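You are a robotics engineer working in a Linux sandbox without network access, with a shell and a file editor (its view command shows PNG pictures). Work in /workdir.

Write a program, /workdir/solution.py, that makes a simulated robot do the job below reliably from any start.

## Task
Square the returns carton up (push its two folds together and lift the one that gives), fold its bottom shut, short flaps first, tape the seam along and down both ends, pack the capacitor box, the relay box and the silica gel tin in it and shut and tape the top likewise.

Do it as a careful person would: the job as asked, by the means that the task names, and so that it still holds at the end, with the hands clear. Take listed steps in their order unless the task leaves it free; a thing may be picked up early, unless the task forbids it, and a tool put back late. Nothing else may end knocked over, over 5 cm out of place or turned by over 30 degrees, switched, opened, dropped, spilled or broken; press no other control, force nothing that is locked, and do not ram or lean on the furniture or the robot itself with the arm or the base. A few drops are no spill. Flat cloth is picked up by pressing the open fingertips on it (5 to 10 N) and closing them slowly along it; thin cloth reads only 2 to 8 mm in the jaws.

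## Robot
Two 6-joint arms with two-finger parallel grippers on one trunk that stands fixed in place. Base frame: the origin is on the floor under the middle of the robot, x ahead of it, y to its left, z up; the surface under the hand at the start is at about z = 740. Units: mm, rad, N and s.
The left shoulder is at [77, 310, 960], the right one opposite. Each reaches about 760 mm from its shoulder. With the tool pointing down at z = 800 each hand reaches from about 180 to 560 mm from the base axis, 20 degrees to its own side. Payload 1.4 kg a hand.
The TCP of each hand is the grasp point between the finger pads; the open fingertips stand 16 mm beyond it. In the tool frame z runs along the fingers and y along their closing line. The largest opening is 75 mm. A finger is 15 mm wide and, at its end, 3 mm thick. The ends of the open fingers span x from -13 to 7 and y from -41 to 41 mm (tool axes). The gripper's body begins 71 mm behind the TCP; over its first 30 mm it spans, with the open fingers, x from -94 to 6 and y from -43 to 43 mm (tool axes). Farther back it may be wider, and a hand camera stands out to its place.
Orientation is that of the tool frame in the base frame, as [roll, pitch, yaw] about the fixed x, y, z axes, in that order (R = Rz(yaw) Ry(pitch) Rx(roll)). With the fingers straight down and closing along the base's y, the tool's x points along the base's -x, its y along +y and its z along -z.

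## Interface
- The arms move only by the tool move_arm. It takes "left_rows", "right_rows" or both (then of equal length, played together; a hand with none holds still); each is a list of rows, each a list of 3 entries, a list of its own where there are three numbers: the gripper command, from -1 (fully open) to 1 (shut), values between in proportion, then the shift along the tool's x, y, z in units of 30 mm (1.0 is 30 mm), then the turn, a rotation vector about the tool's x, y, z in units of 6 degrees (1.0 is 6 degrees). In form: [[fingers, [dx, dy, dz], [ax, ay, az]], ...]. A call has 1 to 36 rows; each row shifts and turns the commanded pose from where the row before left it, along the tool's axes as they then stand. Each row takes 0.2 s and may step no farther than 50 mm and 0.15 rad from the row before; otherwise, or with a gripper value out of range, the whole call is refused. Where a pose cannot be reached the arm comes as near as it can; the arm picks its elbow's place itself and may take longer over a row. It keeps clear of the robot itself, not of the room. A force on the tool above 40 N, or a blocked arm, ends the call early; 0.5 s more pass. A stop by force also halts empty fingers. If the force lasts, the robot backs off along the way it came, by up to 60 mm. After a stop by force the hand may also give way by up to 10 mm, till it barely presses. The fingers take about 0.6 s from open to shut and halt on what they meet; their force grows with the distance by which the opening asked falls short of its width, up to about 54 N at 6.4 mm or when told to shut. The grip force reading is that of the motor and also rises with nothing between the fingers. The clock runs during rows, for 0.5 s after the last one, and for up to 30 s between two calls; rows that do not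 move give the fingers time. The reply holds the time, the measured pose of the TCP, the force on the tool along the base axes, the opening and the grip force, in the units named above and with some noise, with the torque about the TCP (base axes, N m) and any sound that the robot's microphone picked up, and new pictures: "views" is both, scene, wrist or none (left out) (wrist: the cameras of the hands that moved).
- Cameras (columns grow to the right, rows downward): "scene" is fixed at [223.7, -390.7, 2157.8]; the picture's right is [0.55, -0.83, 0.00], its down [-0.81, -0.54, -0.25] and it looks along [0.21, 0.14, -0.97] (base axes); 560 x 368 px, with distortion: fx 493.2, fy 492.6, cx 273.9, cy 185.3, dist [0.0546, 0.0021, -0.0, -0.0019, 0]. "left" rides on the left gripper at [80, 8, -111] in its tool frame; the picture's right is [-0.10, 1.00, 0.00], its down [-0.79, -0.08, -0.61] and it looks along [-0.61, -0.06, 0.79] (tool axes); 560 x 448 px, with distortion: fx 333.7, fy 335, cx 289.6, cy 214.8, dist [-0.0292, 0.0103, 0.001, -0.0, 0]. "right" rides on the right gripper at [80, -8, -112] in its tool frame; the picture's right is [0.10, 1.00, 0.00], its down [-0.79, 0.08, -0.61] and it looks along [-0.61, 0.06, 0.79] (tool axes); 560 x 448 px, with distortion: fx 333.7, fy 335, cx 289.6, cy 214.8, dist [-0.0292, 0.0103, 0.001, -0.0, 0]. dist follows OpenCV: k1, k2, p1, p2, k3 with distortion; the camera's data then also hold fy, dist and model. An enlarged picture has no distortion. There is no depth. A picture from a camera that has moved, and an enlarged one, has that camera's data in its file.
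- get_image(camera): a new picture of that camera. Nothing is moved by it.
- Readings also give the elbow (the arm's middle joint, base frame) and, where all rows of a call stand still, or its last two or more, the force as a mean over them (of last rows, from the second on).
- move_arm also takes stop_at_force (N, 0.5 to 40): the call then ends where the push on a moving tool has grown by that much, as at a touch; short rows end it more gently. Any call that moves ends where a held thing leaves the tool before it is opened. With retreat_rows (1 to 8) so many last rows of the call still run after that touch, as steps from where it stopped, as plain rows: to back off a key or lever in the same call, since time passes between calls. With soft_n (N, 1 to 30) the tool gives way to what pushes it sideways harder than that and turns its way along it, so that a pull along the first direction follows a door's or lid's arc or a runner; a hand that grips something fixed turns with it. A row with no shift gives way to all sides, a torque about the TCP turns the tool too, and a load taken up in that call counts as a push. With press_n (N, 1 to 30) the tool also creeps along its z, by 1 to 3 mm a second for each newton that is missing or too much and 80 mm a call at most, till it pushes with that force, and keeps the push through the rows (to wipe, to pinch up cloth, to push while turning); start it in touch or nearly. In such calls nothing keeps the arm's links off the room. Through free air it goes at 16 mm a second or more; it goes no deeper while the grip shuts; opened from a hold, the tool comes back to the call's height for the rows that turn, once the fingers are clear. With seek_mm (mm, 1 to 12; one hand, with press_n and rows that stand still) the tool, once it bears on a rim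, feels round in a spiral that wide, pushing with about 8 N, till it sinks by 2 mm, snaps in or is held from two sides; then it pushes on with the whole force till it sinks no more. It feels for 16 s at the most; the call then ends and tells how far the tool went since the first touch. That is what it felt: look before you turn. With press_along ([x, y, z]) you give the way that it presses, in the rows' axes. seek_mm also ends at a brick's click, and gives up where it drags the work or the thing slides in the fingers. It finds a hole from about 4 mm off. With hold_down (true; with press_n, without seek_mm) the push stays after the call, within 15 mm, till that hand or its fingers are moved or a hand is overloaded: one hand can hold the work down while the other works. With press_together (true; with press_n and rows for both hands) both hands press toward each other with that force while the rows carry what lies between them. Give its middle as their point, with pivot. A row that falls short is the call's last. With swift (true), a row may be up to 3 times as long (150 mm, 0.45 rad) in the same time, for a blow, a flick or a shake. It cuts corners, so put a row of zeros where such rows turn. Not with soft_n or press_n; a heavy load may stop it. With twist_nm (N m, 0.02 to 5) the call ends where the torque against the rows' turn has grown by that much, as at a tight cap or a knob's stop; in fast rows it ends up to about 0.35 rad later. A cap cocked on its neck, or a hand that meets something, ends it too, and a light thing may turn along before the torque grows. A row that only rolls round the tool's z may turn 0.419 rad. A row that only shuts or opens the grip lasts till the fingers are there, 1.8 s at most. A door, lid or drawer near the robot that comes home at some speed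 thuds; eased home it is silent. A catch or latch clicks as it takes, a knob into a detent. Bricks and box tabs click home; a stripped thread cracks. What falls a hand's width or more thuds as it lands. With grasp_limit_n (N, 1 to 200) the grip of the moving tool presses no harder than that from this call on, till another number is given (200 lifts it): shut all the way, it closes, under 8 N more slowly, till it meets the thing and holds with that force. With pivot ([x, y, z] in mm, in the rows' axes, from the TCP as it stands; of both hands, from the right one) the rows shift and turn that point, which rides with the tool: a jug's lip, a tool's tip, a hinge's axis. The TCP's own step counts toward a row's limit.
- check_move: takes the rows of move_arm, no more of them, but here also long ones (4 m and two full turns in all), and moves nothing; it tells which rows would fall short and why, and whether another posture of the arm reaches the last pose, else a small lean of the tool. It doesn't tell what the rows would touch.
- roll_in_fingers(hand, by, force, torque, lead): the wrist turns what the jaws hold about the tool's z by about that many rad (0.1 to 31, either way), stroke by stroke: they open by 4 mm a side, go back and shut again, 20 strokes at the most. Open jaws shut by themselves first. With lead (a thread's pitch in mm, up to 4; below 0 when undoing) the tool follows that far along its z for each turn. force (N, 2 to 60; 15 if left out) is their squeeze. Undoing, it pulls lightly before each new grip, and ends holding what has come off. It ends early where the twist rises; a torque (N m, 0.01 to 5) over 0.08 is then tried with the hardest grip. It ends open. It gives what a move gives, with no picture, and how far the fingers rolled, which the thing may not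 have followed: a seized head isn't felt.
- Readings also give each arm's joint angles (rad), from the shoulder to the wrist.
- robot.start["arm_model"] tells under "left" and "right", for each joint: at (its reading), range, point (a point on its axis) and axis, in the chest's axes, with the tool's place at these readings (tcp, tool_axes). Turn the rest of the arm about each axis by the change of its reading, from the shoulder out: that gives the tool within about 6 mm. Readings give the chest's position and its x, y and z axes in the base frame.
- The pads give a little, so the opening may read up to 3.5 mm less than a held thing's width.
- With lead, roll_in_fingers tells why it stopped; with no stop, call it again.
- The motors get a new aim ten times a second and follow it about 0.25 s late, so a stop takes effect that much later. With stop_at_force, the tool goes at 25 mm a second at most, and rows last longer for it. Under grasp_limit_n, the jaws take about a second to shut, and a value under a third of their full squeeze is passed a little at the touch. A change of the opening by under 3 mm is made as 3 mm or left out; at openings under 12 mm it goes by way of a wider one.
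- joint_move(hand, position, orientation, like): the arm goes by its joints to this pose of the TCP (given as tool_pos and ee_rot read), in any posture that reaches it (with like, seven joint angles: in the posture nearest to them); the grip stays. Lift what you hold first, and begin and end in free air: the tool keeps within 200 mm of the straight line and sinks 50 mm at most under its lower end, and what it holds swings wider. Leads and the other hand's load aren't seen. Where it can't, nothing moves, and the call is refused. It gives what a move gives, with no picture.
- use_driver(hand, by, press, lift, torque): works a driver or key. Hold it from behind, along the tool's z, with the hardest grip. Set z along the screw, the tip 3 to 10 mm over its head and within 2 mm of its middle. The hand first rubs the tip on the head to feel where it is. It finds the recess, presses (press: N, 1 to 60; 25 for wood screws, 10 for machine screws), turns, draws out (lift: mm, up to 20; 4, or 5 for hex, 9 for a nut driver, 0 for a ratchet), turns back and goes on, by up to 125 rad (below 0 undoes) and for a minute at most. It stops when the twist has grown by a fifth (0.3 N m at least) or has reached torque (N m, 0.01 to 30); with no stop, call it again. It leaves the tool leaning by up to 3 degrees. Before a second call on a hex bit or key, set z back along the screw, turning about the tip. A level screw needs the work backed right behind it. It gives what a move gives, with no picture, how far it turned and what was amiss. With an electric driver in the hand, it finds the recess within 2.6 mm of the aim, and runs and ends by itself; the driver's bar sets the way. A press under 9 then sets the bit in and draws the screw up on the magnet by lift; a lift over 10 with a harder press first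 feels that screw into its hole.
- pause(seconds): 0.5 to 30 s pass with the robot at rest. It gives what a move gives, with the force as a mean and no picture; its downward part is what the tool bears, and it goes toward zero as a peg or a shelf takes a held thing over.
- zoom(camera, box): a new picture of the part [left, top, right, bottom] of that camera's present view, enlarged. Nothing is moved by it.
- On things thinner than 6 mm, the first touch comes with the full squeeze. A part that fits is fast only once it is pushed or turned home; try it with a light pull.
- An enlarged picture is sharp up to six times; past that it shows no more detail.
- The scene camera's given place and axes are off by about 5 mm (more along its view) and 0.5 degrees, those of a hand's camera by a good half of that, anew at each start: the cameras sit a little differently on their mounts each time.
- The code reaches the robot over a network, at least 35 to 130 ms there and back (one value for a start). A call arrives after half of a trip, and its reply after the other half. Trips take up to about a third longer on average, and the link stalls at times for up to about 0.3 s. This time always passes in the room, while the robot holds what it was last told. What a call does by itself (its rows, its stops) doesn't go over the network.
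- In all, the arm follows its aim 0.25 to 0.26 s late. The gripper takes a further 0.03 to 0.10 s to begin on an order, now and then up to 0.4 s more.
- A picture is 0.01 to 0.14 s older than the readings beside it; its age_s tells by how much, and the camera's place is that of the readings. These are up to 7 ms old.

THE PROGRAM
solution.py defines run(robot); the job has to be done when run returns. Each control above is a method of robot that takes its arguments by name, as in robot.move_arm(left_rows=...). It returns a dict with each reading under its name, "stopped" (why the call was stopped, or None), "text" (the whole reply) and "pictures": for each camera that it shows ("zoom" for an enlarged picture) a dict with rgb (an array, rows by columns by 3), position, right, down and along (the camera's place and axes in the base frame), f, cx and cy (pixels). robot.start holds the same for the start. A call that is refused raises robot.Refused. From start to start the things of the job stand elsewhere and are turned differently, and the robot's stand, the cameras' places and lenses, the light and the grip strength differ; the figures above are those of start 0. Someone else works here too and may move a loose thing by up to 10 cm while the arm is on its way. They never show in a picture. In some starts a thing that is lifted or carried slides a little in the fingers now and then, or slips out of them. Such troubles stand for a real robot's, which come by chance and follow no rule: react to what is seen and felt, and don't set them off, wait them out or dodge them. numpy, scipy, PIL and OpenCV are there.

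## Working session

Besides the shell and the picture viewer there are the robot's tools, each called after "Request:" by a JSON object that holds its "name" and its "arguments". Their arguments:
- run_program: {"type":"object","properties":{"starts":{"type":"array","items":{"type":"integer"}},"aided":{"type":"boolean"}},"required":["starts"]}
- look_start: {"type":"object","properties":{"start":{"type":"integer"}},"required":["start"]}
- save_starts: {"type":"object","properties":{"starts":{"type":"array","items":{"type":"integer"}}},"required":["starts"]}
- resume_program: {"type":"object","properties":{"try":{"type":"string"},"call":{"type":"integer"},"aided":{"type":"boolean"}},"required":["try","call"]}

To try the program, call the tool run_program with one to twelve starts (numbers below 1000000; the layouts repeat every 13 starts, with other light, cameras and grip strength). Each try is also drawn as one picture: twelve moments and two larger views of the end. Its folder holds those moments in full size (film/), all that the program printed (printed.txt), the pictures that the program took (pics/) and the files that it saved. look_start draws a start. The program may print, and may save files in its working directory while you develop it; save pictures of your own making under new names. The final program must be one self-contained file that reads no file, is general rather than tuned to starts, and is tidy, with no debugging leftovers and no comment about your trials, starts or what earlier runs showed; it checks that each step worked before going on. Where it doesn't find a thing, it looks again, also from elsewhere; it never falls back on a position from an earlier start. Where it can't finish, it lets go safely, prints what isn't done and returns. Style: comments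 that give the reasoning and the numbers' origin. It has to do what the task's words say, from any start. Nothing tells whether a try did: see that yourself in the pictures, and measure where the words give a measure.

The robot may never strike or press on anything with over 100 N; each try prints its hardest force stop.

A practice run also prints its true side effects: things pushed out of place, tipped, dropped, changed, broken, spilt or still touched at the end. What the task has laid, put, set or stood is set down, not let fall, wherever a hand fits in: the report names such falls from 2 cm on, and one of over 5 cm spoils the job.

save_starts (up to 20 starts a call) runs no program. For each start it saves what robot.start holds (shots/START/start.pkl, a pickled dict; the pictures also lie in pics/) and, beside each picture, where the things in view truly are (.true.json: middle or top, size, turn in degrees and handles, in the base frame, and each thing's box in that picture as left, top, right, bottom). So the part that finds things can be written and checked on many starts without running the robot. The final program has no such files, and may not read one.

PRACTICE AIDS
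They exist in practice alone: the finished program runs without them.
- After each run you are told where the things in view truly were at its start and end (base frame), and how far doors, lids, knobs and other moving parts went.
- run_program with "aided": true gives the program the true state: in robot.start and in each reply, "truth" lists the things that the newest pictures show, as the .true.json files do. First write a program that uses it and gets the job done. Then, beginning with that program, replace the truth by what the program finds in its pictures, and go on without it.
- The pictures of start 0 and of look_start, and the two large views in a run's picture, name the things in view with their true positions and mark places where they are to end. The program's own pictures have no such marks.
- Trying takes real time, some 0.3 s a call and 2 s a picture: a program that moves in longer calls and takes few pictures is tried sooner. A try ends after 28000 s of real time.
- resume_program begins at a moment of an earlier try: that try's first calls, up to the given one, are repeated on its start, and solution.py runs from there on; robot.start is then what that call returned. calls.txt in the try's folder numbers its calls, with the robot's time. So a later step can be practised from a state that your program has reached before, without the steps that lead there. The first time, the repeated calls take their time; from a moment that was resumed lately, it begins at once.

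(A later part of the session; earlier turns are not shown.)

Request:
{"name": "run_program", "arguments": {"starts": [88,89,91,92,93,94,95,96,97,98,99,103], "aided": true}}

```text
start 88: the program ran to its end; ended at 776 s after 297 calls; force stops 0; side effects: none; picture: runs/083_start88/film.png
truly, at the start (base frame, mm): returns carton middle [425.0, -95.0, 742.0], turned -68.0 degrees; capacitor box middle [579.0, 131.0, 769.0], turned 138.0 degrees; returns carton inside top [383.0, -112.0, 828.0], turned -68.0 degrees; relay box middle [448.0, 200.0, 766.0], turned -92.0 degrees; silica gel tin middle [369.0, 128.0, 771.0], turned -112.0 degrees; returns carton left bottom flap middle [328.0, -96.0, 749.0], turned to 0.0 degrees (shut 90.0, open 0.0); returns carton front bottom flap middle [337.0, -130.0, 742.0], turned to 0.0 degrees (shut 90.0, open 0.0); returns carton left wall middle [412.0, -63.0, 749.0], turned to 2.0 degrees (shut 90.0, open 0.0); returns carton back bottom flap middle [400.0, -288.0, 752.0], turned to 0.0 degrees (shut 90.0, open 0.0); returns carton back wall middle [487.0, -253.0, 752.0], turned to 178.0 degrees (shut 90.0, open 0.0); returns carton left top flap middle [495.0, -30.0, 749.0], turned to 0.0 degrees (shut 90.0, open 0.0); returns carton front top flap middle [512.0, -61.0, 742.0], turned to 0.0 degrees (shut 90.0, open 0.0); returns carton back top flap middle [574.0, -219.0, 752.0], turned to 0.0 degrees (shut 90.0, open 0.0); returns board middle [446.0, 200.0, 744.0], turned -92.0 degrees
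truly, at the end (base frame, mm): returns carton middle [361.0, -216.0, 876.0], turned -79.0 degrees; capacitor box middle [579.0, 131.0, 769.0], turned 138.0 degrees; returns carton inside top [447.0, -200.0, 921.0], turned -79.0 degrees; relay box middle [448.0, 200.0, 766.0], turned -92.0 degrees; silica gel tin middle [369.0, 128.0, 771.0], turned -112.0 degrees; returns board middle [446.0, 200.0, 744.0], turned -92.0 degrees; returns carton left bottom flap middle [420.0, -129.0, 966.0], turned to 1.4 degrees (shut 90.0, open 0.0); returns carton left wall middle [421.0, -128.0, 876.0], turned to 57.4 degrees (shut 90.0, open 0.0); returns carton right bottom flap middle [463.0, -367.0, 966.0], turned to -0.2 degrees (shut 90.0, open 0.0); returns carton left top flap middle [421.0, -128.0, 787.0], turned to 0.5 degrees (shut 90.0, open 0.0); returns carton right wall middle [463.0, -367.0, 876.0], turned to 57.4 degrees (shut 90.0, open 0.0)
truly, parts that move: returns carton left bottom flap turns from 90 (shut) to 0 (open) degrees: 0 at the start, -18.2 to 5.8 on the way, 1.4 at the end; returns carton front bottom flap turns from 90 (shut) to 0 (open) degrees: 0 at the start, -10 to 0.2 on the way, -1.3 at the end; returns carton left wall turns from 90 (shut) to 0 (open) degrees: 2 at the start, 2 to 135 on the way, 57.4 at the end; returns carton back bottom flap turns from 90 (shut) to 0 (open) degrees: 0 at the start, -11 to 16.6 on the way, -1.3 at the end; returns carton back wall turns from 90 (shut) to 0 (open) degrees: 178 at the start, 45 to 178 on the way, 122.6 at the end; returns carton left top flap turns from 90 (shut) to 0 (open) degrees: 0 at the start, 0 to 2.7 on the way, 0.5 at the end; returns carton front top flap turns from 90 (shut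) to 0 (open) degrees: 0 at the start, -0.9 to 6.2 on the way, -0.1 at the end; returns carton back top flap turns from 90 (shut) to 0 (open) degrees: 0 at the start, 0 to 3.2 on the way, 1 at the end

start 89: the program ran to its end; ended at 328 s after 151 calls; force stops 0; side effects: none; picture: runs/083_start89/film.png
truly, at the start (base frame, mm): returns carton middle [520.0, -140.0, 742.0], turned -90.0 degrees; capacitor box middle [646.0, 77.0, 769.0], turned -45.0 degrees; returns carton inside top [475.0, -140.0, 828.0], turned -90.0 degrees; relay box middle [532.0, 140.0, 766.0], turned -90.0 degrees; silica gel tin middle [417.0, 123.0, 771.0], turned 75.0 degrees; returns carton back bottom flap middle [426.0, -310.0, 752.0], turned to 0.0 degrees (shut 90.0, open 0.0); returns carton front bottom flap middle [426.0, -140.0, 742.0], turned to 0.0 degrees (shut 90.0, open 0.0); returns carton left bottom flap middle [430.0, -105.0, 749.0], turned to 0.0 degrees (shut 90.0, open 0.0); returns carton back wall middle [520.0, -310.0, 752.0], turned to 178.0 degrees (shut 90.0, open 0.0); returns carton left wall middle [520.0, -105.0, 749.0], turned to 2.0 degrees (shut 90.0, open 0.0); returns carton back top flap middle [614.0, -310.0, 752.0], turned to 0.0 degrees (shut 90.0, open 0.0); returns carton front top flap middle [614.0, -140.0, 742.0], turned to 0.0 degrees (shut 90.0, open 0.0); returns carton left top flap middle [610.0, -105.0, 749.0], turned to 0.0 degrees (shut 90.0, open 0.0)
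truly, at the end (base frame, mm): returns carton middle [341.0, -244.0, 876.0], turned -62.0 degrees; capacitor box middle [646.0, 77.0, 769.0], turned -45.0 degrees; returns carton inside top [417.0, -203.0, 921.0], turned -62.0 degrees; relay box middle [532.0, 140.0, 766.0], turned -90.0 degrees; silica gel tin middle [417.0, 123.0, 771.0], turned 75.0 degrees; returns carton left bottom flap middle [371.0, -139.0, 966.0], turned to -1.2 degrees (shut 90.0, open 0.0); returns carton left wall middle [371.0, -140.0, 876.0], turned to 58.6 degrees (shut 90.0, open 0.0); returns carton right bottom flap middle [484.0, -355.0, 966.0], turned to 0.9 degrees (shut 90.0, open 0.0); returns carton right wall middle [484.0, -355.0, 876.0], turned to 58.6 degrees (shut 90.0, open 0.0); returns carton front bottom flap middle [341.0, -244.0, 970.0], turned to -0.2 degrees (shut 90.0, open 0.0); returns carton right top flap middle [484.0, -355.0, 787.0], turned to -0.0 degrees (shut 90.0, open 0.0); returns carton left top flap middle [371.0, -140.0, 787.0], turned to -0.0 degrees (shut 90.0, open 0.0); returns carton back bottom flap middle [515.0, -251.0, 970.0], turned to -1.3 degrees (shut 90.0, open 0.0); returns carton back wall middle [514.0, -251.0, 876.0], turned to 121.4 degrees (shut 90.0, open 0.0); returns carton front top flap middle [341.0, -244.0, 783.0], turned to -0.1 degrees (shut 90.0, open 0.0); returns carton back top flap middle [513.0, -252.0, 783.0], turned to 1.2 degrees (shut 90.0, open 0.0)
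truly, parts that move: returns carton back bottom flap turns from 90 (shut) to 0 (open) degrees: 0 at the start, -10.4 to 15.4 on the way, -1.3 at the end; returns carton front bottom flap turns from 90 (shut) to 0 (open) degrees: 0 at the start, -8.6 to 0.1 on the way, -0.2 at the end; returns carton left bottom flap turns from 90 (shut) to 0 (open) degrees: 0 at the start, -19.2 to 1.9 on the way, -1.2 at the end; returns carton back wall turns from 90 (shut) to 0 (open) degrees: 178 at the start, 50.7 to 178 on the way, 121.4 at the end; returns carton left wall turns from 90 (shut) to 0 (open) degrees: 2 at the start, 2 to 129.3 on the way, 58.6 at the end; returns carton back top flap turns from 90 (shut) to 0 (open) degrees: 0 at the start, 0 to 2.6 on the way, 1.2 at the end; returns carton front top flap turns from 90 (shut) to 0 (open) degrees: 0 at the start, -0.2 to 7.1 on the way, -0.1 at the end; returns carton left top flap turns from 90 (shut) to 0 (open) degrees: 0 at the start, 0 to 0 on the way, -0 at the end

start 91: the program ran to its end; ended at 214 s after 109 calls; force stops 0; side effects: none; picture: runs/083_start91/film.png
truly, at the start (base frame, mm): returns carton middle [520.0, -148.0, 742.0], turned -115.0 degrees; capacitor box middle [608.0, 157.0, 769.0], turned 88.0 degrees; returns carton inside top [480.0, -129.0, 828.0], turned -115.0 degrees; relay box middle [476.0, 171.0, 766.0], turned -70.0 degrees; silica gel tin middle [333.0, 102.0, 767.0], turned -41.0 degrees; returns carton back bottom flap middle [364.0, -262.0, 752.0], turned to 0.0 degrees (shut 90.0, open 0.0); returns carton front bottom flap middle [435.0, -108.0, 742.0], turned to 0.0 degrees (shut 90.0, open 0.0); returns carton left bottom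 flap middle [453.0, -78.0, 749.0], turned to 0.0 degrees (shut 90.0, open 0.0); returns carton back wall middle [449.0, -302.0, 752.0], turned to 178.0 degrees (shut 90.0, open 0.0); returns carton left wall middle [535.0, -116.0, 749.0], turned to 2.0 degrees (shut 90.0, open 0.0); returns carton back top flap middle [534.0, -341.0, 752.0], turned to 0.0 degrees (shut 90.0, open 0.0); returns carton front top flap middle [605.0, -187.0, 742.0], turned to 0.0 degrees (shut 90.0, open 0.0); returns carton left top flap middle [617.0, -154.0, 749.0], turned to 0.0 degrees (shut 90.0, open 0.0); returns board middle [474.0, 170.0, 744.0], turned -70.0 degrees
truly, at the end (base frame, mm): returns carton middle [361.0, -219.0, 742.0], turned -86.0 degrees; capacitor box middle [608.0, 157.0, 769.0], turned 88.0 degrees; relay box middle [476.0, 171.0, 766.0], turned -70.0 degrees; silica gel tin middle [333.0, 102.0, 767.0], turned -41.0 degrees; returns carton back bottom flap middle [273.0, -302.0, 897.0], turned to 0.0 degrees (shut 90.0, open 0.0); red tape gun middle [473.0, -597.0, 769.0], turned -4.0 degrees; returns carton back wall middle [366.0, -296.0, 897.0], turned to 117.2 degrees (shut 90.0, open 0.0); returns carton left bottom flap middle [266.0, -142.0, 820.0], turned to 0.4 degrees (shut 90.0, open 0.0); returns carton right wall middle [371.0, -379.0, 818.0], turned to 62.8 degrees (shut 90.0, open 0.0); returns carton right top flap middle [461.0, -373.0, 818.0], turned to -0.1 degrees (shut 90.0, open 0.0); returns carton right bottom flap middle [282.0, -385.0, 818.0], turned to -0.0 degrees (shut 90.0, open 0.0); returns carton left wall middle [356.0, -136.0, 820.0], turned to 62.8 degrees (shut 90.0, open 0.0); returns carton front bottom flap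 middle [268.0, -225.0, 742.0], turned to 0.1 degrees (shut 90.0, open 0.0); returns carton back top flap middle [460.0, -290.0, 897.0], turned to 0.2 degrees (shut 90.0, open 0.0); returns carton left top flap middle [446.0, -131.0, 820.0], turned to 1.4 degrees (shut 90.0, open 0.0); returns carton front top flap middle [455.0, -213.0, 742.0], turned to 0.8 degrees (shut 90.0, open 0.0)
truly, parts that move: returns carton back bottom flap turns from 90 (shut) to 0 (open) degrees: 0 at the start, 0 to 0 on the way, 0 at the end; returns carton front bottom flap turns from 90 (shut) to 0 (open) degrees: 0 at the start, 0 to 0.1 on the way, 0.1 at the end; returns carton left bottom flap turns from 90 (shut) to 0 (open) degrees: 0 at the start, 0 to 0.4 on the way, 0.4 at the end; returns carton back wall turns from 90 (shut) to 0 (open) degrees: 178 at the start, 60.9 to 178 on the way, 117.2 at the end; returns carton left wall turns from 90 (shut) to 0 (open) degrees: 2 at the start, 2 to 119.1 on the way, 62.8 at the end; returns carton back top flap turns from 90 (shut) to 0 (open) degrees: 0 at the start, 0 to 0.5 on the way, 0.2 at the end; returns carton front top flap turns from 90 (shut) to 0 (open) degrees: 0 at the start, 0 to 0.8 on the way, 0.8 at the end; returns carton left top flap turns from 90 (shut) to 0 (open) degrees: 0 at the start, 0 to 1.4 on the way, 1.4 at the end

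start 92: the program ran to its end; ended at 660 s after 263 calls; force stops 0; side effects: none; picture: runs/083_start92/film.png
truly, at the start (base frame, mm): returns carton middle [414.0, -127.0, 742.0], turned -115.0 degrees; capacitor box middle [470.0, 149.0, 769.0], turned 34.0 degrees; returns carton inside top [374.0, -108.0, 828.0], turned -115.0 degrees; relay box middle [350.0, 190.0, 766.0], turned -103.0 degrees; silica gel tin middle [309.0, 97.0, 768.0], turned 163.0 degrees; returns carton front bottom flap middle [330.0, -87.0, 742.0], turned to 0.0 degrees (shut 90.0, open 0.0); returns carton left bottom flap middle [348.0, -57.0, 749.0], turned to 0.0 degrees (shut 90.0, open 0.0); returns carton left wall middle [429.0, -95.0, 749.0], turned to 2.0 degrees (shut 90.0, open 0.0); returns carton back bottom flap middle [257.0, -240.0, 752.0], turned to 0.0 degrees (shut 90.0, open 0.0); returns carton back wall middle [341.0, -281.0, 752.0], turned to 178.0 degrees (shut 90.0, open 0.0); returns board middle [348.0, 191.0, 744.0], turned -103.0 degrees; returns carton left top flap middle [511.0, -134.0, 749.0], turned to 0.0 degrees (shut 90.0, open 0.0); returns carton front top flap middle [499.0, -168.0, 742.0], turned to 0.0 degrees (shut 90.0, open 0.0); returns carton back top flap middle [426.0, -321.0, 752.0], turned to 0.0 degrees (shut 90.0, open 0.0)
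truly, at the end (base frame, mm): returns carton middle [359.0, -236.0, 876.0], turned -72.0 degrees; capacitor box middle [470.0, 149.0, 769.0], turned 34.0 degrees; returns carton inside top [441.0, -209.0, 921.0], turned -72.0 degrees; relay box middle [350.0, 190.0, 766.0], turned -103.0 degrees; silica gel tin middle [309.0, 97.0, 768.0], turned 163.0 degrees; red tape gun middle [379.0, -546.0, 769.0], turned -14.0 degrees; returns carton right bottom flap middle [478.0, -377.0, 966.0], turned to 1.3 degrees (shut 90.0, open 0.0); returns carton right wall middle [478.0, -378.0, 876.0], turned to 53.2 degrees (shut 90.0, open 0.0); returns board middle [348.0, 191.0, 744.0], turned -103.0 degrees; returns carton right top flap middle [478.0, -378.0, 787.0], turned to -0.1 degrees (shut 90.0, open 0.0); returns carton front bottom flap middle [358.0, -236.0, 970.0], turned to -0.8 degrees (shut 90.0, open 0.0); returns carton back bottom flap middle [524.0, -289.0, 970.0], turned to -1.2 degrees (shut 90.0, open 0.0); returns carton back wall middle [524.0, -289.0, 876.0], turned to 126.8 degrees (shut 90.0, open 0.0); returns carton front top flap middle [360.0, -235.0, 783.0], turned to 1.0 degrees (shut 90.0, open 0.0); returns carton back top flap middle [523.0, -289.0, 783.0], turned to 0.4 degrees (shut 90.0, open 0.0); returns carton left bottom flap middle [405.0, -146.0, 966.0], turned to -0.7 degrees (shut 90.0, open 0.0)
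truly, parts that move: returns carton front bottom flap turns from 90 (shut) to 0 (open) degrees: 0 at the start, -6.9 to 0.2 on the way, -0.8 at the end; returns carton left bottom flap turns from 90 (shut) to 0 (open) degrees: 0 at the start, -21 to 3.2 on the way, -0.7 at the end; returns carton left wall turns from 90 (shut) to 0 (open) degrees: 2 at the start, 2 to 135 on the way, 53.2 at the end; returns carton back bottom flap turns from 90 (shut) to 0 (open) degrees: 0 at the start, -3.8 to 0.1 on the way, -1.2 at the end; returns carton back wall turns from 90 (shut) to 0 (open) degrees: 178 at the start, 45 to 178 on the way, 126.8 at the end; returns carton left top flap turns from 90 (shut) to 0 (open) degrees: 0 at the start, -1.5 to 3.5 on the way, -1.3 at the end; returns carton front top flap turns from 90 (shut) to 0 (open) degrees: 0 at the start, 0 to 2.1 on the way, 1 at the end; returns carton back top flap turns from 90 (shut) to 0 (open) degrees: 0 at the start, -0.4 to 2.3 on the way, 0.4 at the end

start 93: the program ran to its end; ended at 201 s after 106 calls; force stops 0; side effects: none; picture: runs/083_start93/film.png
truly, at the start (base frame, mm): returns carton middle [487.0, -145.0, 742.0], turned -102.0 degrees; capacitor box middle [422.0, 82.0, 767.0], turned -87.0 degrees; returns carton inside top [443.0, -137.0, 828.0], turned -102.0 degrees; relay box middle [549.0, 168.0, 766.0], turned -68.0 degrees; silica gel tin middle [411.0, 208.0, 770.0], turned -26.0 degrees; returns carton front bottom flap middle [395.0, -127.0, 742.0], turned to 0.0 degrees (shut 90.0, open 0.0); returns carton left bottom flap middle [406.0, -93.0, 749.0], turned to 0.0 degrees (shut 90.0, open 0.0); returns carton back bottom flap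 middle [361.0, -293.0, 752.0], turned to 0.0 degrees (shut 90.0, open 0.0); returns carton left wall middle [494.0, -111.0, 749.0], turned to 2.0 degrees (shut 90.0, open 0.0); returns carton back wall middle [453.0, -312.0, 752.0], turned to 178.0 degrees (shut 90.0, open 0.0); returns carton front top flap middle [579.0, -164.0, 742.0], turned to 0.0 degrees (shut 90.0, open 0.0); returns board middle [547.0, 168.0, 744.0], turned -68.0 degrees; returns carton left top flap middle [582.0, -129.0, 749.0], turned to 0.0 degrees (shut 90.0, open 0.0); returns carton back top flap middle [545.0, -331.0, 752.0], turned to 0.0 degrees (shut 90.0, open 0.0)
truly, at the end (base frame, mm): returns carton middle [397.0, -162.0, 742.0], turned -88.0 degrees; capacitor box middle [422.0, 82.0, 767.0], turned -87.0 degrees; relay box middle [549.0, 168.0, 766.0], turned -68.0 degrees; silica gel tin middle [411.0, 208.0, 770.0], turned -26.0 degrees; returns carton back bottom flap middle [306.0, -273.0, 876.0], turned to 1.5 degrees (shut 90.0, open 0.0); red tape gun middle [518.0, -605.0, 769.0], turned 21.0 degrees; returns carton back wall middle [400.0, -271.0, 877.0], turned to 129.6 degrees (shut 90.0, open 0.0); returns carton left bottom flap middle [305.0, -98.0, 810.0], turned to 0.0 degrees (shut 90.0, open 0.0); returns carton left wall middle [395.0, -95.0, 810.0], turned to 50.4 degrees (shut 90.0, open 0.0); returns carton front bottom flap middle [303.0, -165.0, 742.0], turned to 0.0 degrees (shut 90.0, open 0.0); returns carton back top flap middle [494.0, -268.0, 877.0], turned to 0.1 degrees (shut 90.0, open 0.0); returns carton left top flap middle [485.0, -92.0, 810.0], turned to 0.0 degrees (shut 90.0, open 0.0); returns carton front top flap middle [491.0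, -160.0, 742.0], turned to 1.0 degrees (shut 90.0, open 0.0)
truly, parts that move: returns carton front bottom flap turns from 90 (shut) to 0 (open) degrees: 0 at the start, 0 to 0 on the way, 0 at the end; returns carton left bottom flap turns from 90 (shut) to 0 (open) degrees: 0 at the start, 0 to 0 on the way, 0 at the end; returns carton back bottom flap turns from 90 (shut) to 0 (open) degrees: 0 at the start, 0 to 3.1 on the way, 1.5 at the end; returns carton left wall turns from 90 (shut) to 0 (open) degrees: 2 at the start, 2 to 123.8 on the way, 50.4 at the end; returns carton back wall turns from 90 (shut) to 0 (open) degrees: 178 at the start, 56.2 to 178 on the way, 129.6 at the end; returns carton front top flap turns from 90 (shut) to 0 (open) degrees: 0 at the start, 0 to 1 on the way, 1 at the end; returns carton left top flap turns from 90 (shut) to 0 (open) degrees: 0 at the start, 0 to 0 on the way, 0 at the end; returns carton back top flap turns from 90 (shut) to 0 (open) degrees: 0 at the start, 0 to 0.1 on the way, 0.1 at the end

start 94: the program ran to its end; ended at 201 s after 110 calls; force stops 0; side effects: none; picture: runs/083_start94/film.png
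truly, at the start (base frame, mm): returns carton middle [476.0, -154.0, 742.0], turned -54.0 degrees; capacitor box middle [585.0, 170.0, 769.0], turned 16.0 degrees; returns carton inside top [440.0, -180.0, 828.0], turned -54.0 degrees; relay box middle [505.0, 101.0, 766.0], turned -76.0 degrees; silica gel tin middle [374.0, 95.0, 771.0], turned 38.0 degrees; returns carton left bottom flap middle [383.0, -178.0, 749.0], turned to 0.0 degrees (shut 90.0, open 0.0); returns carton front bottom flap middle [400.0, -209.0, 742.0], turned to 0.0 degrees (shut 90.0, open 0.0); returns carton left wall middle [456.0, -126.0, 749.0], turned to 2.0 degrees (shut 90.0, open 0.0); returns carton left top flap middle [529.0, -73.0, 749.0], turned to 0.0 degrees (shut 90.0, open 0.0); returns carton front top flap middle [552.0, -99.0, 742.0], turned to 0.0 degrees (shut 90.0, open 0.0); returns carton back bottom flap middle [500.0, -347.0, 752.0], turned to 0.0 degrees (shut 90.0, open 0.0); returns carton back wall middle [576.0, -292.0, 752.0], turned to 178.0 degrees (shut 90.0, open 0.0); returns board middle [503.0, 101.0, 744.0], turned -76.0 degrees; returns carton back top flap middle [652.0, -237.0, 752.0], turned to 0.0 degrees (shut 90.0, open 0.0)
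truly, at the end (base frame, mm): returns carton middle [330.0, -169.0, 876.0], turned -85.0 degrees; capacitor box middle [585.0, 170.0, 769.0], turned 16.0 degrees; returns carton inside top [416.0, -162.0, 921.0], turned -85.0 degrees; relay box middle [505.0, 101.0, 766.0], turned -76.0 degrees; silica gel tin middle [374.0, 95.0, 771.0], turned 38.0 degrees; returns carton right bottom flap middle [422.0, -314.0, 966.0], turned to -1.1 degrees (shut 90.0, open 0.0); returns carton right wall middle [422.0, -314.0, 876.0], turned to 69.1 degrees (shut 90.0, open 0.0); returns carton front bottom flap middle [330.0, -169.0, 970.0], turned to 1.1 degrees (shut 90.0, open 0.0); returns carton left bottom flap middle [404.0, -71.0, 966.0], turned to -0.1 degrees (shut 90.0, open 0.0); returns carton right top flap middle [422.0, -314.0, 787.0], turned to 0.0 degrees (shut 90.0, open 0.0); returns carton back bottom flap middle [494.0, -216.0, 970.0], turned to 3.9 degrees (shut 90.0, open 0.0); returns carton left wall middle [404.0, -71.0, 876.0], turned to 69.1 degrees (shut 90.0, open 0.0); returns board middle [503.0, 101.0, 744.0], turned -76.0 degrees; returns carton back wall middle [497.0, -216.0, 876.0], turned to 110.9 degrees (shut 90.0, open 0.0); returns carton front top flap middle [331.0, -169.0, 783.0], turned to 1.3 degrees (shut 90.0, open 0.0); returns carton left top flap middle [404.0, -71.0, 787.0], turned to -0.0 degrees (shut 90.0, open 0.0)
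truly, parts that move: returns carton left bottom flap turns from 90 (shut) to 0 (open) degrees: 0 at the start, -0.1 to 0 on the way, -0.1 at the end; returns carton front bottom flap turns from 90 (shut) to 0 (open) degrees: 0 at the start, 0 to 2.2 on the way, 1.1 at the end; returns carton left wall turns from 90 (shut) to 0 (open) degrees: 2 at the start, 2 to 120.7 on the way, 69.1 at the end; returns carton left top flap turns from 90 (shut) to 0 (open) degrees: 0 at the start, 0 to 0 on the way, -0 at the end; returns carton front top flap turns from 90 (shut) to 0 (open) degrees: 0 at the start, 0 to 6.6 on the way, 1.3 at the end; returns carton back bottom flap turns from 90 (shut) to 0 (open) degrees: 0 at the start, -9.2 to 18.8 on the way, 3.9 at the end; returns carton back wall turns from 90 (shut) to 0 (open) degrees: 178 at the start, 59.3 to 178 on the way, 110.9 at the end; returns carton back top flap turns from 90 (shut) to 0 (open) degrees: 0 at the start, -0.1 to 0 on the way, -0.1 at the end

start 95: the program ran to its end; ended at 787 s after 364 calls; force stops 0; side effects: none; picture: runs/083_start95/film.png
truly, at the start (base frame, mm): returns carton middle [429.0, -274.0, 742.0], turned -98.0 degrees; capacitor box middle [499.0, -38.0, 769.0], turned -115.0 degrees; returns carton inside top [385.0, -268.0, 828.0], turned -98.0 degrees; relay box middle [448.0, 64.0, 766.0], turned -110.0 degrees; silica gel tin middle [293.0, 137.0, 763.0], turned 147.0 degrees; returns carton left bottom flap middle [345.0, -227.0, 749.0], turned to 0.0 degrees (shut 90.0, open 0.0); returns carton front bottom flap middle [336.0, -261.0, 742.0], turned to 0.0 degrees (shut 90.0, open 0.0); returns carton left wall middle [434.0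, -239.0, 749.0], turned to 2.0 degrees (shut 90.0, open 0.0); returns carton back bottom flap middle [312.0, -429.0, 752.0], turned to 0.0 degrees (shut 90.0, open 0.0); returns carton left top flap middle [523.0, -252.0, 749.0], turned to 0.0 degrees (shut 90.0, open 0.0); returns carton back wall middle [405.0, -442.0, 752.0], turned to 178.0 degrees (shut 90.0, open 0.0); returns carton front top flap middle [522.0, -288.0, 742.0], turned to 0.0 degrees (shut 90.0, open 0.0); returns carton back top flap middle [498.0, -456.0, 752.0], turned to 0.0 degrees (shut 90.0, open 0.0); returns board middle [446.0, 65.0, 744.0], turned -110.0 degrees
truly, at the end (base frame, mm): returns carton middle [355.0, -356.0, 876.0], turned -25.0 degrees; capacitor box middle [503.0, -36.0, 769.0], turned -111.0 degrees; returns carton inside top [391.0, -277.0, 921.0], turned -25.0 degrees; relay box middle [448.0, 64.0, 766.0], turned -110.0 degrees; silica gel tin middle [293.0, 137.0, 763.0], turned 147.0 degrees; returns carton front bottom flap middle [354.0, -356.0, 970.0], turned to -1.2 degrees (shut 90.0, open 0.0); returns carton left bottom flap middle [318.0, -258.0, 966.0], turned to 1.4 degrees (shut 90.0, open 0.0); returns carton left wall middle [318.0, -257.0, 876.0], turned to 56.9 degrees (shut 90.0, open 0.0); returns carton front top flap middle [355.0, -356.0, 783.0], turned to 0.0 degrees (shut 90.0, open 0.0); returns carton right bottom flap middle [538.0, -361.0, 966.0], turned to -1.2 degrees (shut 90.0, open 0.0); returns carton left top flap middle [317.0, -256.0, 787.0], turned to -0.4 degrees (shut 90.0, open 0.0); returns carton back bottom flap middle [501.0, -261.0, 970.0], turned to -1.3 degrees (shut 90.0, open 0.0); returns carton right wall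 middle [538.0, -360.0, 876.0], turned to 56.9 degrees (shut 90.0, open 0.0); returns carton back wall middle [500.0, -262.0, 876.0], turned to 123.1 degrees (shut 90.0, open 0.0); returns board middle [446.0, 65.0, 744.0], turned -110.0 degrees; returns carton right top flap middle [537.0, -361.0, 787.0], turned to -0.1 degrees (shut 90.0, open 0.0)
truly, parts that move: returns carton left bottom flap turns from 90 (shut) to 0 (open) degrees: 0 at the start, -0.1 to 4.4 on the way, 1.4 at the end; returns carton front bottom flap turns from 90 (shut) to 0 (open) degrees: 0 at the start, -10.7 to 0.2 on the way, -1.2 at the end; returns carton left wall turns from 90 (shut) to 0 (open) degrees: 2 at the start, 2 to 126.5 on the way, 56.9 at the end; returns carton back bottom flap turns from 90 (shut) to 0 (open) degrees: 0 at the start, -11.9 to 15.1 on the way, -1.3 at the end; returns carton left top flap turns from 90 (shut) to 0 (open) degrees: 0 at the start, -0.4 to 0.4 on the way, -0.4 at the end; returns carton back wall turns from 90 (shut) to 0 (open) degrees: 178 at the start, 53.5 to 178 on the way, 123.1 at the end; returns carton front top flap turns from 90 (shut) to 0 (open) degrees: 0 at the start, -2.8 to 5.8 on the way, 0 at the end; returns carton back top flap turns from 90 (shut) to 0 (open) degrees: 0 at the start, 0 to 3 on the way, 0.7 at the end

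start 96: the program ran to its end; ended at 726 s after 281 calls; force stops 0; side effects: none; picture: runs/083_start96/film.png
truly, at the start (base frame, mm): returns carton middle [468.0, -130.0, 742.0], turned -85.0 degrees; capacitor box middle [630.0, 83.0, 769.0], turned -83.0 degrees; returns carton inside top [424.0, -133.0, 828.0], turned -85.0 degrees; relay box middle [538.0, 147.0, 766.0], turned -92.0 degrees; silica gel tin middle [425.0, 216.0, 771.0], turned 142.0 degrees; returns carton left bottom flap middle [376.0, -102.0, 749.0], turned to 0.0 degrees (shut 90.0, open 0.0); returns carton front bottom flap middle [375.0, -137.0, 742.0], turned to 0.0 degrees (shut 90.0, open 0.0); returns carton left wall middle [466.0, -95.0, 749.0], turned to 2.0 degrees (shut 90.0, open 0.0); returns carton back bottom flap middle [389.0, -306.0, 752.0], turned to 0.0 degrees (shut 90.0, open 0.0); returns board middle [536.0, 147.0, 744.0], turned -92.0 degrees; returns carton back wall middle [482.0, -299.0, 752.0], turned to 178.0 degrees (shut 90.0, open 0.0); returns carton left top flap middle [555.0, -87.0, 749.0], turned to 0.0 degrees (shut 90.0, open 0.0); returns carton front top flap middle [562.0, -122.0, 742.0], turned to 0.0 degrees (shut 90.0, open 0.0); returns carton back top flap middle [576.0, -291.0, 752.0], turned to 0.0 degrees (shut 90.0, open 0.0)
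truly, at the end (base frame, mm): returns carton middle [357.0, -209.0, 876.0], turned -81.0 degrees; capacitor box middle [630.0, 83.0, 769.0], turned -83.0 degrees; returns carton inside top [443.0, -195.0, 921.0], turned -81.0 degrees; relay box middle [538.0, 147.0, 766.0], turned -92.0 degrees; silica gel tin middle [425.0, 216.0, 771.0], turned 142.0 degrees; returns board middle [536.0, 147.0, 744.0], turned -92.0 degrees; returns carton left bottom flap middle [419.0, -123.0, 966.0], turned to 1.4 degrees (shut 90.0, open 0.0); returns carton left wall middle [419.0, -122.0, 876.0], turned to 57.1 degrees (shut 90.0, open 0.0); returns carton right bottom flap middle [455.0, -363.0, 966.0], turned to -0.6 degrees (shut 90.0, open 0.0); returns carton left top flap middle [419.0, -122.0, 787.0], turned to -1.4 degrees (shut 90.0, open 0.0); returns carton right wall middle [455.0, -363.0, 876.0], turned to 57.1 degrees (shut 90.0, open 0.0); returns carton front bottom flap middle [357.0, -209.0, 970.0], turned to -1.3 degrees (shut 90.0, open 0.0)
truly, parts that move: returns carton left bottom flap turns from 90 (shut) to 0 (open) degrees: 0 at the start, -16.8 to 6.8 on the way, 1.4 at the end; returns carton front bottom flap turns from 90 (shut) to 0 (open) degrees: 0 at the start, -9.9 to 0.2 on the way, -1.3 at the end; returns carton left wall turns from 90 (shut) to 0 (open) degrees: 2 at the start, 2 to 135 on the way, 57.1 at the end; returns carton back bottom flap turns from 90 (shut) to 0 (open) degrees: 0 at the start, -9.9 to 16.2 on the way, -1.3 at the end; returns carton back wall turns from 90 (shut) to 0 (open) degrees: 178 at the start, 45 to 178 on the way, 122.9 at the end; returns carton left top flap turns from 90 (shut) to 0 (open)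 degrees: 0 at the start, -1.4 to 0 on the way, -1.4 at the end; returns carton front top flap turns from 90 (shut) to 0 (open) degrees: 0 at the start, -0.5 to 7.3 on the way, 0.3 at the end; returns carton back top flap turns from 90 (shut) to 0 (open) degrees: 0 at the start, 0 to 5.1 on the way, 1.3 at the end

start 97: the program ran to its end; ended at 702 s after 275 calls; force stops 1, the hardest at 42 N; side effects: none; picture: runs/083_start97/film.png
truly, at the start (base frame, mm): returns carton middle [491.0, -7.0, 742.0], turned -85.0 degrees; capacitor box middle [599.0, 328.0, 769.0], turned -21.0 degrees; returns carton inside top [446.0, -10.0, 828.0], turned -85.0 degrees; relay box middle [494.0, 263.0, 766.0], turned -79.0 degrees; silica gel tin middle [611.0, 191.0, 769.0], turned -178.0 degrees; returns carton front bottom flap middle [397.0, -15.0, 742.0], turned to 0.0 degrees (shut 90.0, open 0.0); returns carton left bottom flap middle [398.0, 21.0, 749.0], turned to 0.0 degrees (shut 90.0, open 0.0); returns carton back bottom flap middle [412.0, -184.0, 752.0], turned to 0.0 degrees (shut 90.0, open 0.0); returns carton left wall middle [488.0, 28.0, 749.0], turned to 2.0 degrees (shut 90.0, open 0.0); returns carton back wall middle [505.0, -176.0, 752.0], turned to 178.0 degrees (shut 90.0, open 0.0); returns carton left top flap middle [578.0, 36.0, 749.0], turned to 0.0 degrees (shut 90.0, open 0.0); returns carton front top flap middle [584.0, 1.0, 742.0], turned to 0.0 degrees (shut 90.0, open 0.0); returns carton back top flap middle [599.0, -168.0, 752.0], turned to 0.0 degrees (shut 90.0, open 0.0); returns board middle [492.0, 263.0, 744.0], turned -79.0 degrees
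truly, at the end (base frame, mm): returns carton middle [348.0, -232.0, 876.0], turned -79.0 degrees; capacitor box middle [599.0, 328.0, 769.0], turned -21.0 degrees; returns carton inside top [433.0, -215.0, 921.0], turned -79.0 degrees; relay box middle [494.0, 263.0, 766.0], turned -79.0 degrees; silica gel tin middle [611.0, 191.0, 769.0], turned -178.0 degrees; returns board middle [492.0, 263.0, 744.0], turned -79.0 degrees; returns carton left bottom flap middle [409.0, -137.0, 966.0], turned to -1.5 degrees (shut 90.0, open 0.0); returns carton right bottom flap middle [453.0, -376.0, 966.0], turned to 0.6 degrees (shut 90.0, open 0.0); returns carton left wall middle [408.0, -138.0, 876.0], turned to 61.3 degrees (shut 90.0, open 0.0); returns carton right wall middle [453.0, -377.0, 876.0], turned to 61.3 degrees (shut 90.0, open 0.0); returns carton front bottom flap middle [348.0, -232.0, 970.0], turned to -0.3 degrees (shut 90.0, open 0.0); returns carton left top flap middle [409.0, -137.0, 787.0], turned to -1.2 degrees (shut 90.0, open 0.0)
truly, parts that move: returns carton front bottom flap turns from 90 (shut) to 0 (open) degrees: 0 at the start, -7.1 to 0.4 on the way, -0.3 at the end; returns carton left bottom flap turns from 90 (shut) to 0 (open) degrees: 0 at the start, -20.7 to 8.9 on the way, -1.5 at the end; returns carton back bottom flap turns from 90 (shut) to 0 (open) degrees: 0 at the start, -11.6 to 12.1 on the way, -1.3 at the end; returns carton left wall turns from 90 (shut) to 0 (open) degrees: 2 at the start, 2 to 135 on the way, 61.3 at the end; returns carton back wall turns from 90 (shut) to 0 (open) degrees: 178 at the start, 45 to 178 on the way, 118.7 at the end; returns carton left top flap turns from 90 (shut) to 0 (open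) degrees: 0 at the start, -1.6 to 0 on the way, -1.2 at the end; returns carton front top flap turns from 90 (shut) to 0 (open) degrees: 0 at the start, -1 to 5.4 on the way, 0.4 at the end; returns carton back top flap turns from 90 (shut) to 0 (open) degrees: 0 at the start, 0 to 4.6 on the way, 1.1 at the end

start 98: the program ran to its end; ended at 768 s after 297 calls; force stops 0; side effects: none; picture: runs/083_start98/film.png
truly, at the start (base frame, mm): returns carton middle [315.0, -110.0, 742.0], turned -92.0 degrees; capacitor box middle [507.0, 168.0, 769.0], turned -67.0 degrees; returns carton inside top [271.0, -108.0, 828.0], turned -92.0 degrees; relay box middle [387.0, 141.0, 766.0], turned -81.0 degrees; silica gel tin middle [274.0, 119.0, 771.0], turned 143.0 degrees; returns carton left wall middle [317.0, -74.0, 749.0], turned to 2.0 degrees (shut 90.0, open 0.0); returns carton back wall middle [309.0, -279.0, 752.0], turned to 178.0 degrees (shut 90.0, open 0.0); returns carton front bottom flap middle [222.0, -106.0, 742.0], turned to 0.0 degrees (shut 90.0, open 0.0); returns carton left bottom flap middle [227.0, -71.0, 749.0], turned to 0.0 degrees (shut 90.0, open 0.0); returns carton back bottom flap middle [215.0, -276.0, 752.0], turned to 0.0 degrees (shut 90.0, open 0.0); returns carton front top flap middle [409.0, -113.0, 742.0], turned to 0.0 degrees (shut 90.0, open 0.0); returns carton left top flap middle [406.0, -78.0, 749.0], turned to 0.0 degrees (shut 90.0, open 0.0); returns carton back top flap middle [403.0, -283.0, 752.0], turned to 0.0 degrees (shut 90.0, open 0.0); returns board middle [385.0, 141.0, 744.0], turned -81.0 degrees; shielding bag middle [660.0, 570.0, 805.0]
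truly, at the end (base frame, mm): returns carton middle [351.0, -218.0, 876.0], turned -75.0 degrees; capacitor box middle [507.0, 168.0, 769.0], turned -67.0 degrees; returns carton inside top [435.0, -195.0, 921.0], turned -75.0 degrees; relay box middle [387.0, 141.0, 766.0], turned -81.0 degrees; silica gel tin middle [274.0, 119.0, 771.0], turned 143.0 degrees; returns board middle [385.0, 141.0, 744.0], turned -81.0 degrees; returns carton left bottom flap middle [406.0, -117.0, 966.0], turned to -0.8 degrees (shut 90.0, open 0.0); red tape gun middle [361.0, -605.0, 769.0], turned -8.0 degrees; returns carton left wall middle [405.0, -117.0, 876.0], turned to 62.9 degrees (shut 90.0, open 0.0); returns carton left top flap middle [406.0, -116.0, 787.0], turned to -1.2 degrees (shut 90.0, open 0.0); returns carton right bottom flap middle [467.0, -353.0, 966.0], turned to -0.5 degrees (shut 90.0, open 0.0); returns carton front bottom flap middle [351.0, -218.0, 970.0], turned to -1.1 degrees (shut 90.0, open 0.0); returns carton right wall middle [468.0, -352.0, 876.0], turned to 62.9 degrees (shut 90.0, open 0.0)
truly, parts that move: returns carton left wall turns from 90 (shut) to 0 (open) degrees: 2 at the start, 2 to 135 on the way, 62.9 at the end; returns carton back wall turns from 90 (shut) to 0 (open) degrees: 178 at the start, 45 to 178 on the way, 117.1 at the end; returns carton front bottom flap turns from 90 (shut) to 0 (open) degrees: 0 at the start, -11.3 to 0.1 on the way, -1.1 at the end; returns carton left bottom flap turns from 90 (shut) to 0 (open) degrees: 0 at the start, -19.7 to 4 on the way, -0.8 at the end; returns carton back bottom flap turns from 90 (shut) to 0 (open) degrees: 0 at the start, -10.1 to 17.7 on the way, -1.3 at the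 end; returns carton front top flap turns from 90 (shut) to 0 (open) degrees: 0 at the start, 0 to 6.8 on the way, 0.3 at the end; returns carton left top flap turns from 90 (shut) to 0 (open) degrees: 0 at the start, -2.9 to 0 on the way, -1.2 at the end; returns carton back top flap turns from 90 (shut) to 0 (open) degrees: 0 at the start, 0 to 2.2 on the way, 1.1 at the end

start 99: the program ran to its end; ended at 750 s after 297 calls; force stops 0; side effects: none; picture: runs/083_start99/film.png
truly, at the start (base frame, mm): returns carton middle [435.0, -225.0, 742.0], turned -92.0 degrees; capacitor box middle [573.0, 7.0, 769.0], turned 3.0 degrees; returns carton inside top [390.0, -223.0, 828.0], turned -92.0 degrees; relay box middle [480.0, 104.0, 766.0], turned -108.0 degrees; silica gel tin middle [401.0, 76.0, 771.0], turned 65.0 degrees; returns carton left bottom flap middle [346.0, -186.0, 749.0], turned to 0.0 degrees (shut 90.0, open 0.0); returns carton front bottom flap middle [341.0, -221.0, 742.0], turned to 0.0 degrees (shut 90.0, open 0.0); returns carton left wall middle [436.0, -189.0, 749.0], turned to 2.0 degrees (shut 90.0, open 0.0); returns carton back bottom flap middle [335.0, -391.0, 752.0], turned to 0.0 degrees (shut 90.0, open 0.0); returns carton left top flap middle [526.0, -193.0, 749.0], turned to 0.0 degrees (shut 90.0, open 0.0); returns carton back wall middle [428.0, -394.0, 752.0], turned to 178.0 degrees (shut 90.0, open 0.0); returns carton front top flap middle [528.0, -228.0, 742.0], turned to 0.0 degrees (shut 90.0, open 0.0); returns carton back top flap middle [522.0, -398.0, 752.0], turned to 0.0 degrees (shut 90.0, open 0.0); returns board middle [478.0, 105.0, 744.0], turned -108.0 degrees
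truly, at the end (base frame, mm): returns carton middle [377.0, -292.0, 876.0], turned -35.0 degrees; capacitor box middle [573.0, 7.0, 769.0], turned 3.0 degrees; returns carton inside top [427.0, -221.0, 921.0], turned -35.0 degrees; relay box middle [480.0, 104.0, 766.0], turned -108.0 degrees; silica gel tin middle [401.0, 76.0, 771.0], turned 65.0 degrees; returns carton front bottom flap middle [376.0, -293.0, 970.0], turned to -1.3 degrees (shut 90.0, open 0.0); returns carton left bottom flap middle [360.0, -193.0, 966.0], turned to 1.4 degrees (shut 90.0, open 0.0); returns carton left wall middle [360.0, -192.0, 876.0], turned to 54.2 degrees (shut 90.0, open 0.0); returns carton front top flap middle [377.0, -292.0, 783.0], turned to 0.4 degrees (shut 90.0, open 0.0); returns carton right bottom flap middle [557.0, -334.0, 966.0], turned to -0.2 degrees (shut 90.0, open 0.0); returns carton left top flap middle [360.0, -192.0, 787.0], turned to -0.0 degrees (shut 90.0, open 0.0); returns carton back bottom flap middle [540.0, -233.0, 970.0], turned to -1.3 degrees (shut 90.0, open 0.0); returns carton right wall middle [557.0, -334.0, 876.0], turned to 54.2 degrees (shut 90.0, open 0.0); returns carton back wall middle [540.0, -234.0, 876.0], turned to 125.8 degrees (shut 90.0, open 0.0); returns carton right top flap middle [557.0, -334.0, 787.0], turned to 0.0 degrees (shut 90.0, open 0.0); returns carton back top flap middle [539.0, -234.0, 783.0], turned to 0.9 degrees (shut 90.0, open 0.0)
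truly, parts that move: returns carton left bottom flap turns from 90 (shut) to 0 (open) degrees: 0 at the start, -18.7 to 5.8 on the way, 1.4 at the end; returns carton front bottom flap turns from 90 (shut) to 0 (open) degrees: 0 at the start, -10.2 to 0.3 on the way, -1.3 at the end; returns carton left wall turns from 90 (shut) to 0 (open) degrees: 2 at the start, 2 to 135 on the way, 54.2 at the end; returns carton back bottom flap turns from 90 (shut) to 0 (open) degrees: 0 at the start, -9.3 to 17.1 on the way, -1.3 at the end; returns carton left top flap turns from 90 (shut) to 0 (open) degrees: 0 at the start, 0 to 0 on the way, -0 at the end; returns carton back wall turns from 90 (shut) to 0 (open) degrees: 178 at the start, 45 to 178 on the way, 125.8 at the end; returns carton front top flap turns from 90 (shut) to 0 (open) degrees: 0 at the start, -0.1 to 5.9 on the way, 0.4 at the end; returns carton back top flap turns from 90 (shut) to 0 (open) degrees: 0 at the start, 0 to 1.5 on the way, 0.9 at the end

start 103: the program ran to its end; ended at 497 s after 200 calls; force stops 0; side effects: none; picture: runs/083_start103/film.png
truly, at the start (base frame, mm): returns carton middle [480.0, -142.0, 742.0], turned -91.0 degrees; capacitor box middle [714.0, 235.0, 765.0], turned -141.0 degrees; returns carton inside top [435.0, -142.0, 828.0], turned -91.0 degrees; relay box middle [562.0, 145.0, 766.0], turned -66.0 degrees; silica gel tin middle [528.0, 26.0, 768.0], turned 131.0 degrees; returns carton left bottom flap middle [390.0, -106.0, 749.0], turned to 0.0 degrees (shut 90.0, open 0.0); returns carton front bottom flap middle [386.0, -141.0, 742.0], turned to 0.0 degrees (shut 90.0, open 0.0); returns carton left wall middle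 [480.0, -107.0, 749.0], turned to 2.0 degrees (shut 90.0, open 0.0); returns carton back bottom flap middle [384.0, -311.0, 752.0], turned to 0.0 degrees (shut 90.0, open 0.0); returns carton back wall middle [478.0, -312.0, 752.0], turned to 178.0 degrees (shut 90.0, open 0.0); returns carton left top flap middle [570.0, -108.0, 749.0], turned to 0.0 degrees (shut 90.0, open 0.0); returns carton front top flap middle [573.0, -143.0, 742.0], turned to 0.0 degrees (shut 90.0, open 0.0)
truly, at the end (base frame, mm): returns carton middle [357.0, -235.0, 876.0], turned -76.0 degrees; capacitor box middle [715.0, 234.0, 765.0], turned -141.0 degrees; returns carton inside top [441.0, -214.0, 921.0], turned -76.0 degrees; relay box middle [562.0, 145.0, 766.0], turned -66.0 degrees; silica gel tin middle [530.0, 31.0, 769.0], turned 136.0 degrees; returns carton front bottom flap middle [357.0, -235.0, 970.0], turned to 0.2 degrees (shut 90.0, open 0.0); returns carton right bottom flap middle [471.0, -369.0, 966.0], turned to 1.4 degrees (shut 90.0, open 0.0); returns carton right wall middle [471.0, -370.0, 876.0], turned to 64.4 degrees (shut 90.0, open 0.0); returns carton back bottom flap middle [528.0, -268.0, 970.0], turned to -1.3 degrees (shut 90.0, open 0.0); returns carton front top flap middle [358.0, -235.0, 783.0], turned to 1.1 degrees (shut 90.0, open 0.0); returns carton right top flap middle [471.0, -370.0, 787.0], turned to 0.0 degrees (shut 90.0, open 0.0); returns carton left bottom flap middle [415.0, -130.0, 966.0], turned to -5.3 degrees (shut 90.0, open 0.0); returns carton back wall middle [527.0, -269.0, 876.0], turned to 115.6 degrees (shut 90.0, open 0.0); returns carton left wall middle [414.0, -134.0, 876.0], turned to 64.4 degrees (shut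 90.0, open 0.0); returns carton back top flap middle [526.0, -269.0, 783.0], turned to 1.4 degrees (shut 90.0, open 0.0); returns carton left top flap middle [414.0, -133.0, 787.0], turned to -0.4 degrees (shut 90.0, open 0.0)
truly, parts that move: returns carton left bottom flap turns from 90 (shut) to 0 (open) degrees: 0 at the start, -20.6 to 0 on the way, -5.3 at the end; returns carton front bottom flap turns from 90 (shut) to 0 (open) degrees: 0 at the start, -6.1 to 0.3 on the way, 0.2 at the end; returns carton left wall turns from 90 (shut) to 0 (open) degrees: 2 at the start, 2 to 135 on the way, 64.4 at the end; returns carton back bottom flap turns from 90 (shut) to 0 (open) degrees: 0 at the start, -11.5 to 12.1 on the way, -1.3 at the end; returns carton back wall turns from 90 (shut) to 0 (open) degrees: 178 at the start, 45 to 178 on the way, 115.6 at the end; returns carton left top flap turns from 90 (shut) to 0 (open) degrees: 0 at the start, -0.4 to 0 on the way, -0.4 at the end; returns carton front top flap turns from 90 (shut) to 0 (open) degrees: 0 at the start, 0 to 3 on the way, 1.1 at the end; returns carton back top flap turns from 90 (shut) to 0 (open) degrees: 0 at the start, 0 to 4 on the way, 1.4 at the end
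```

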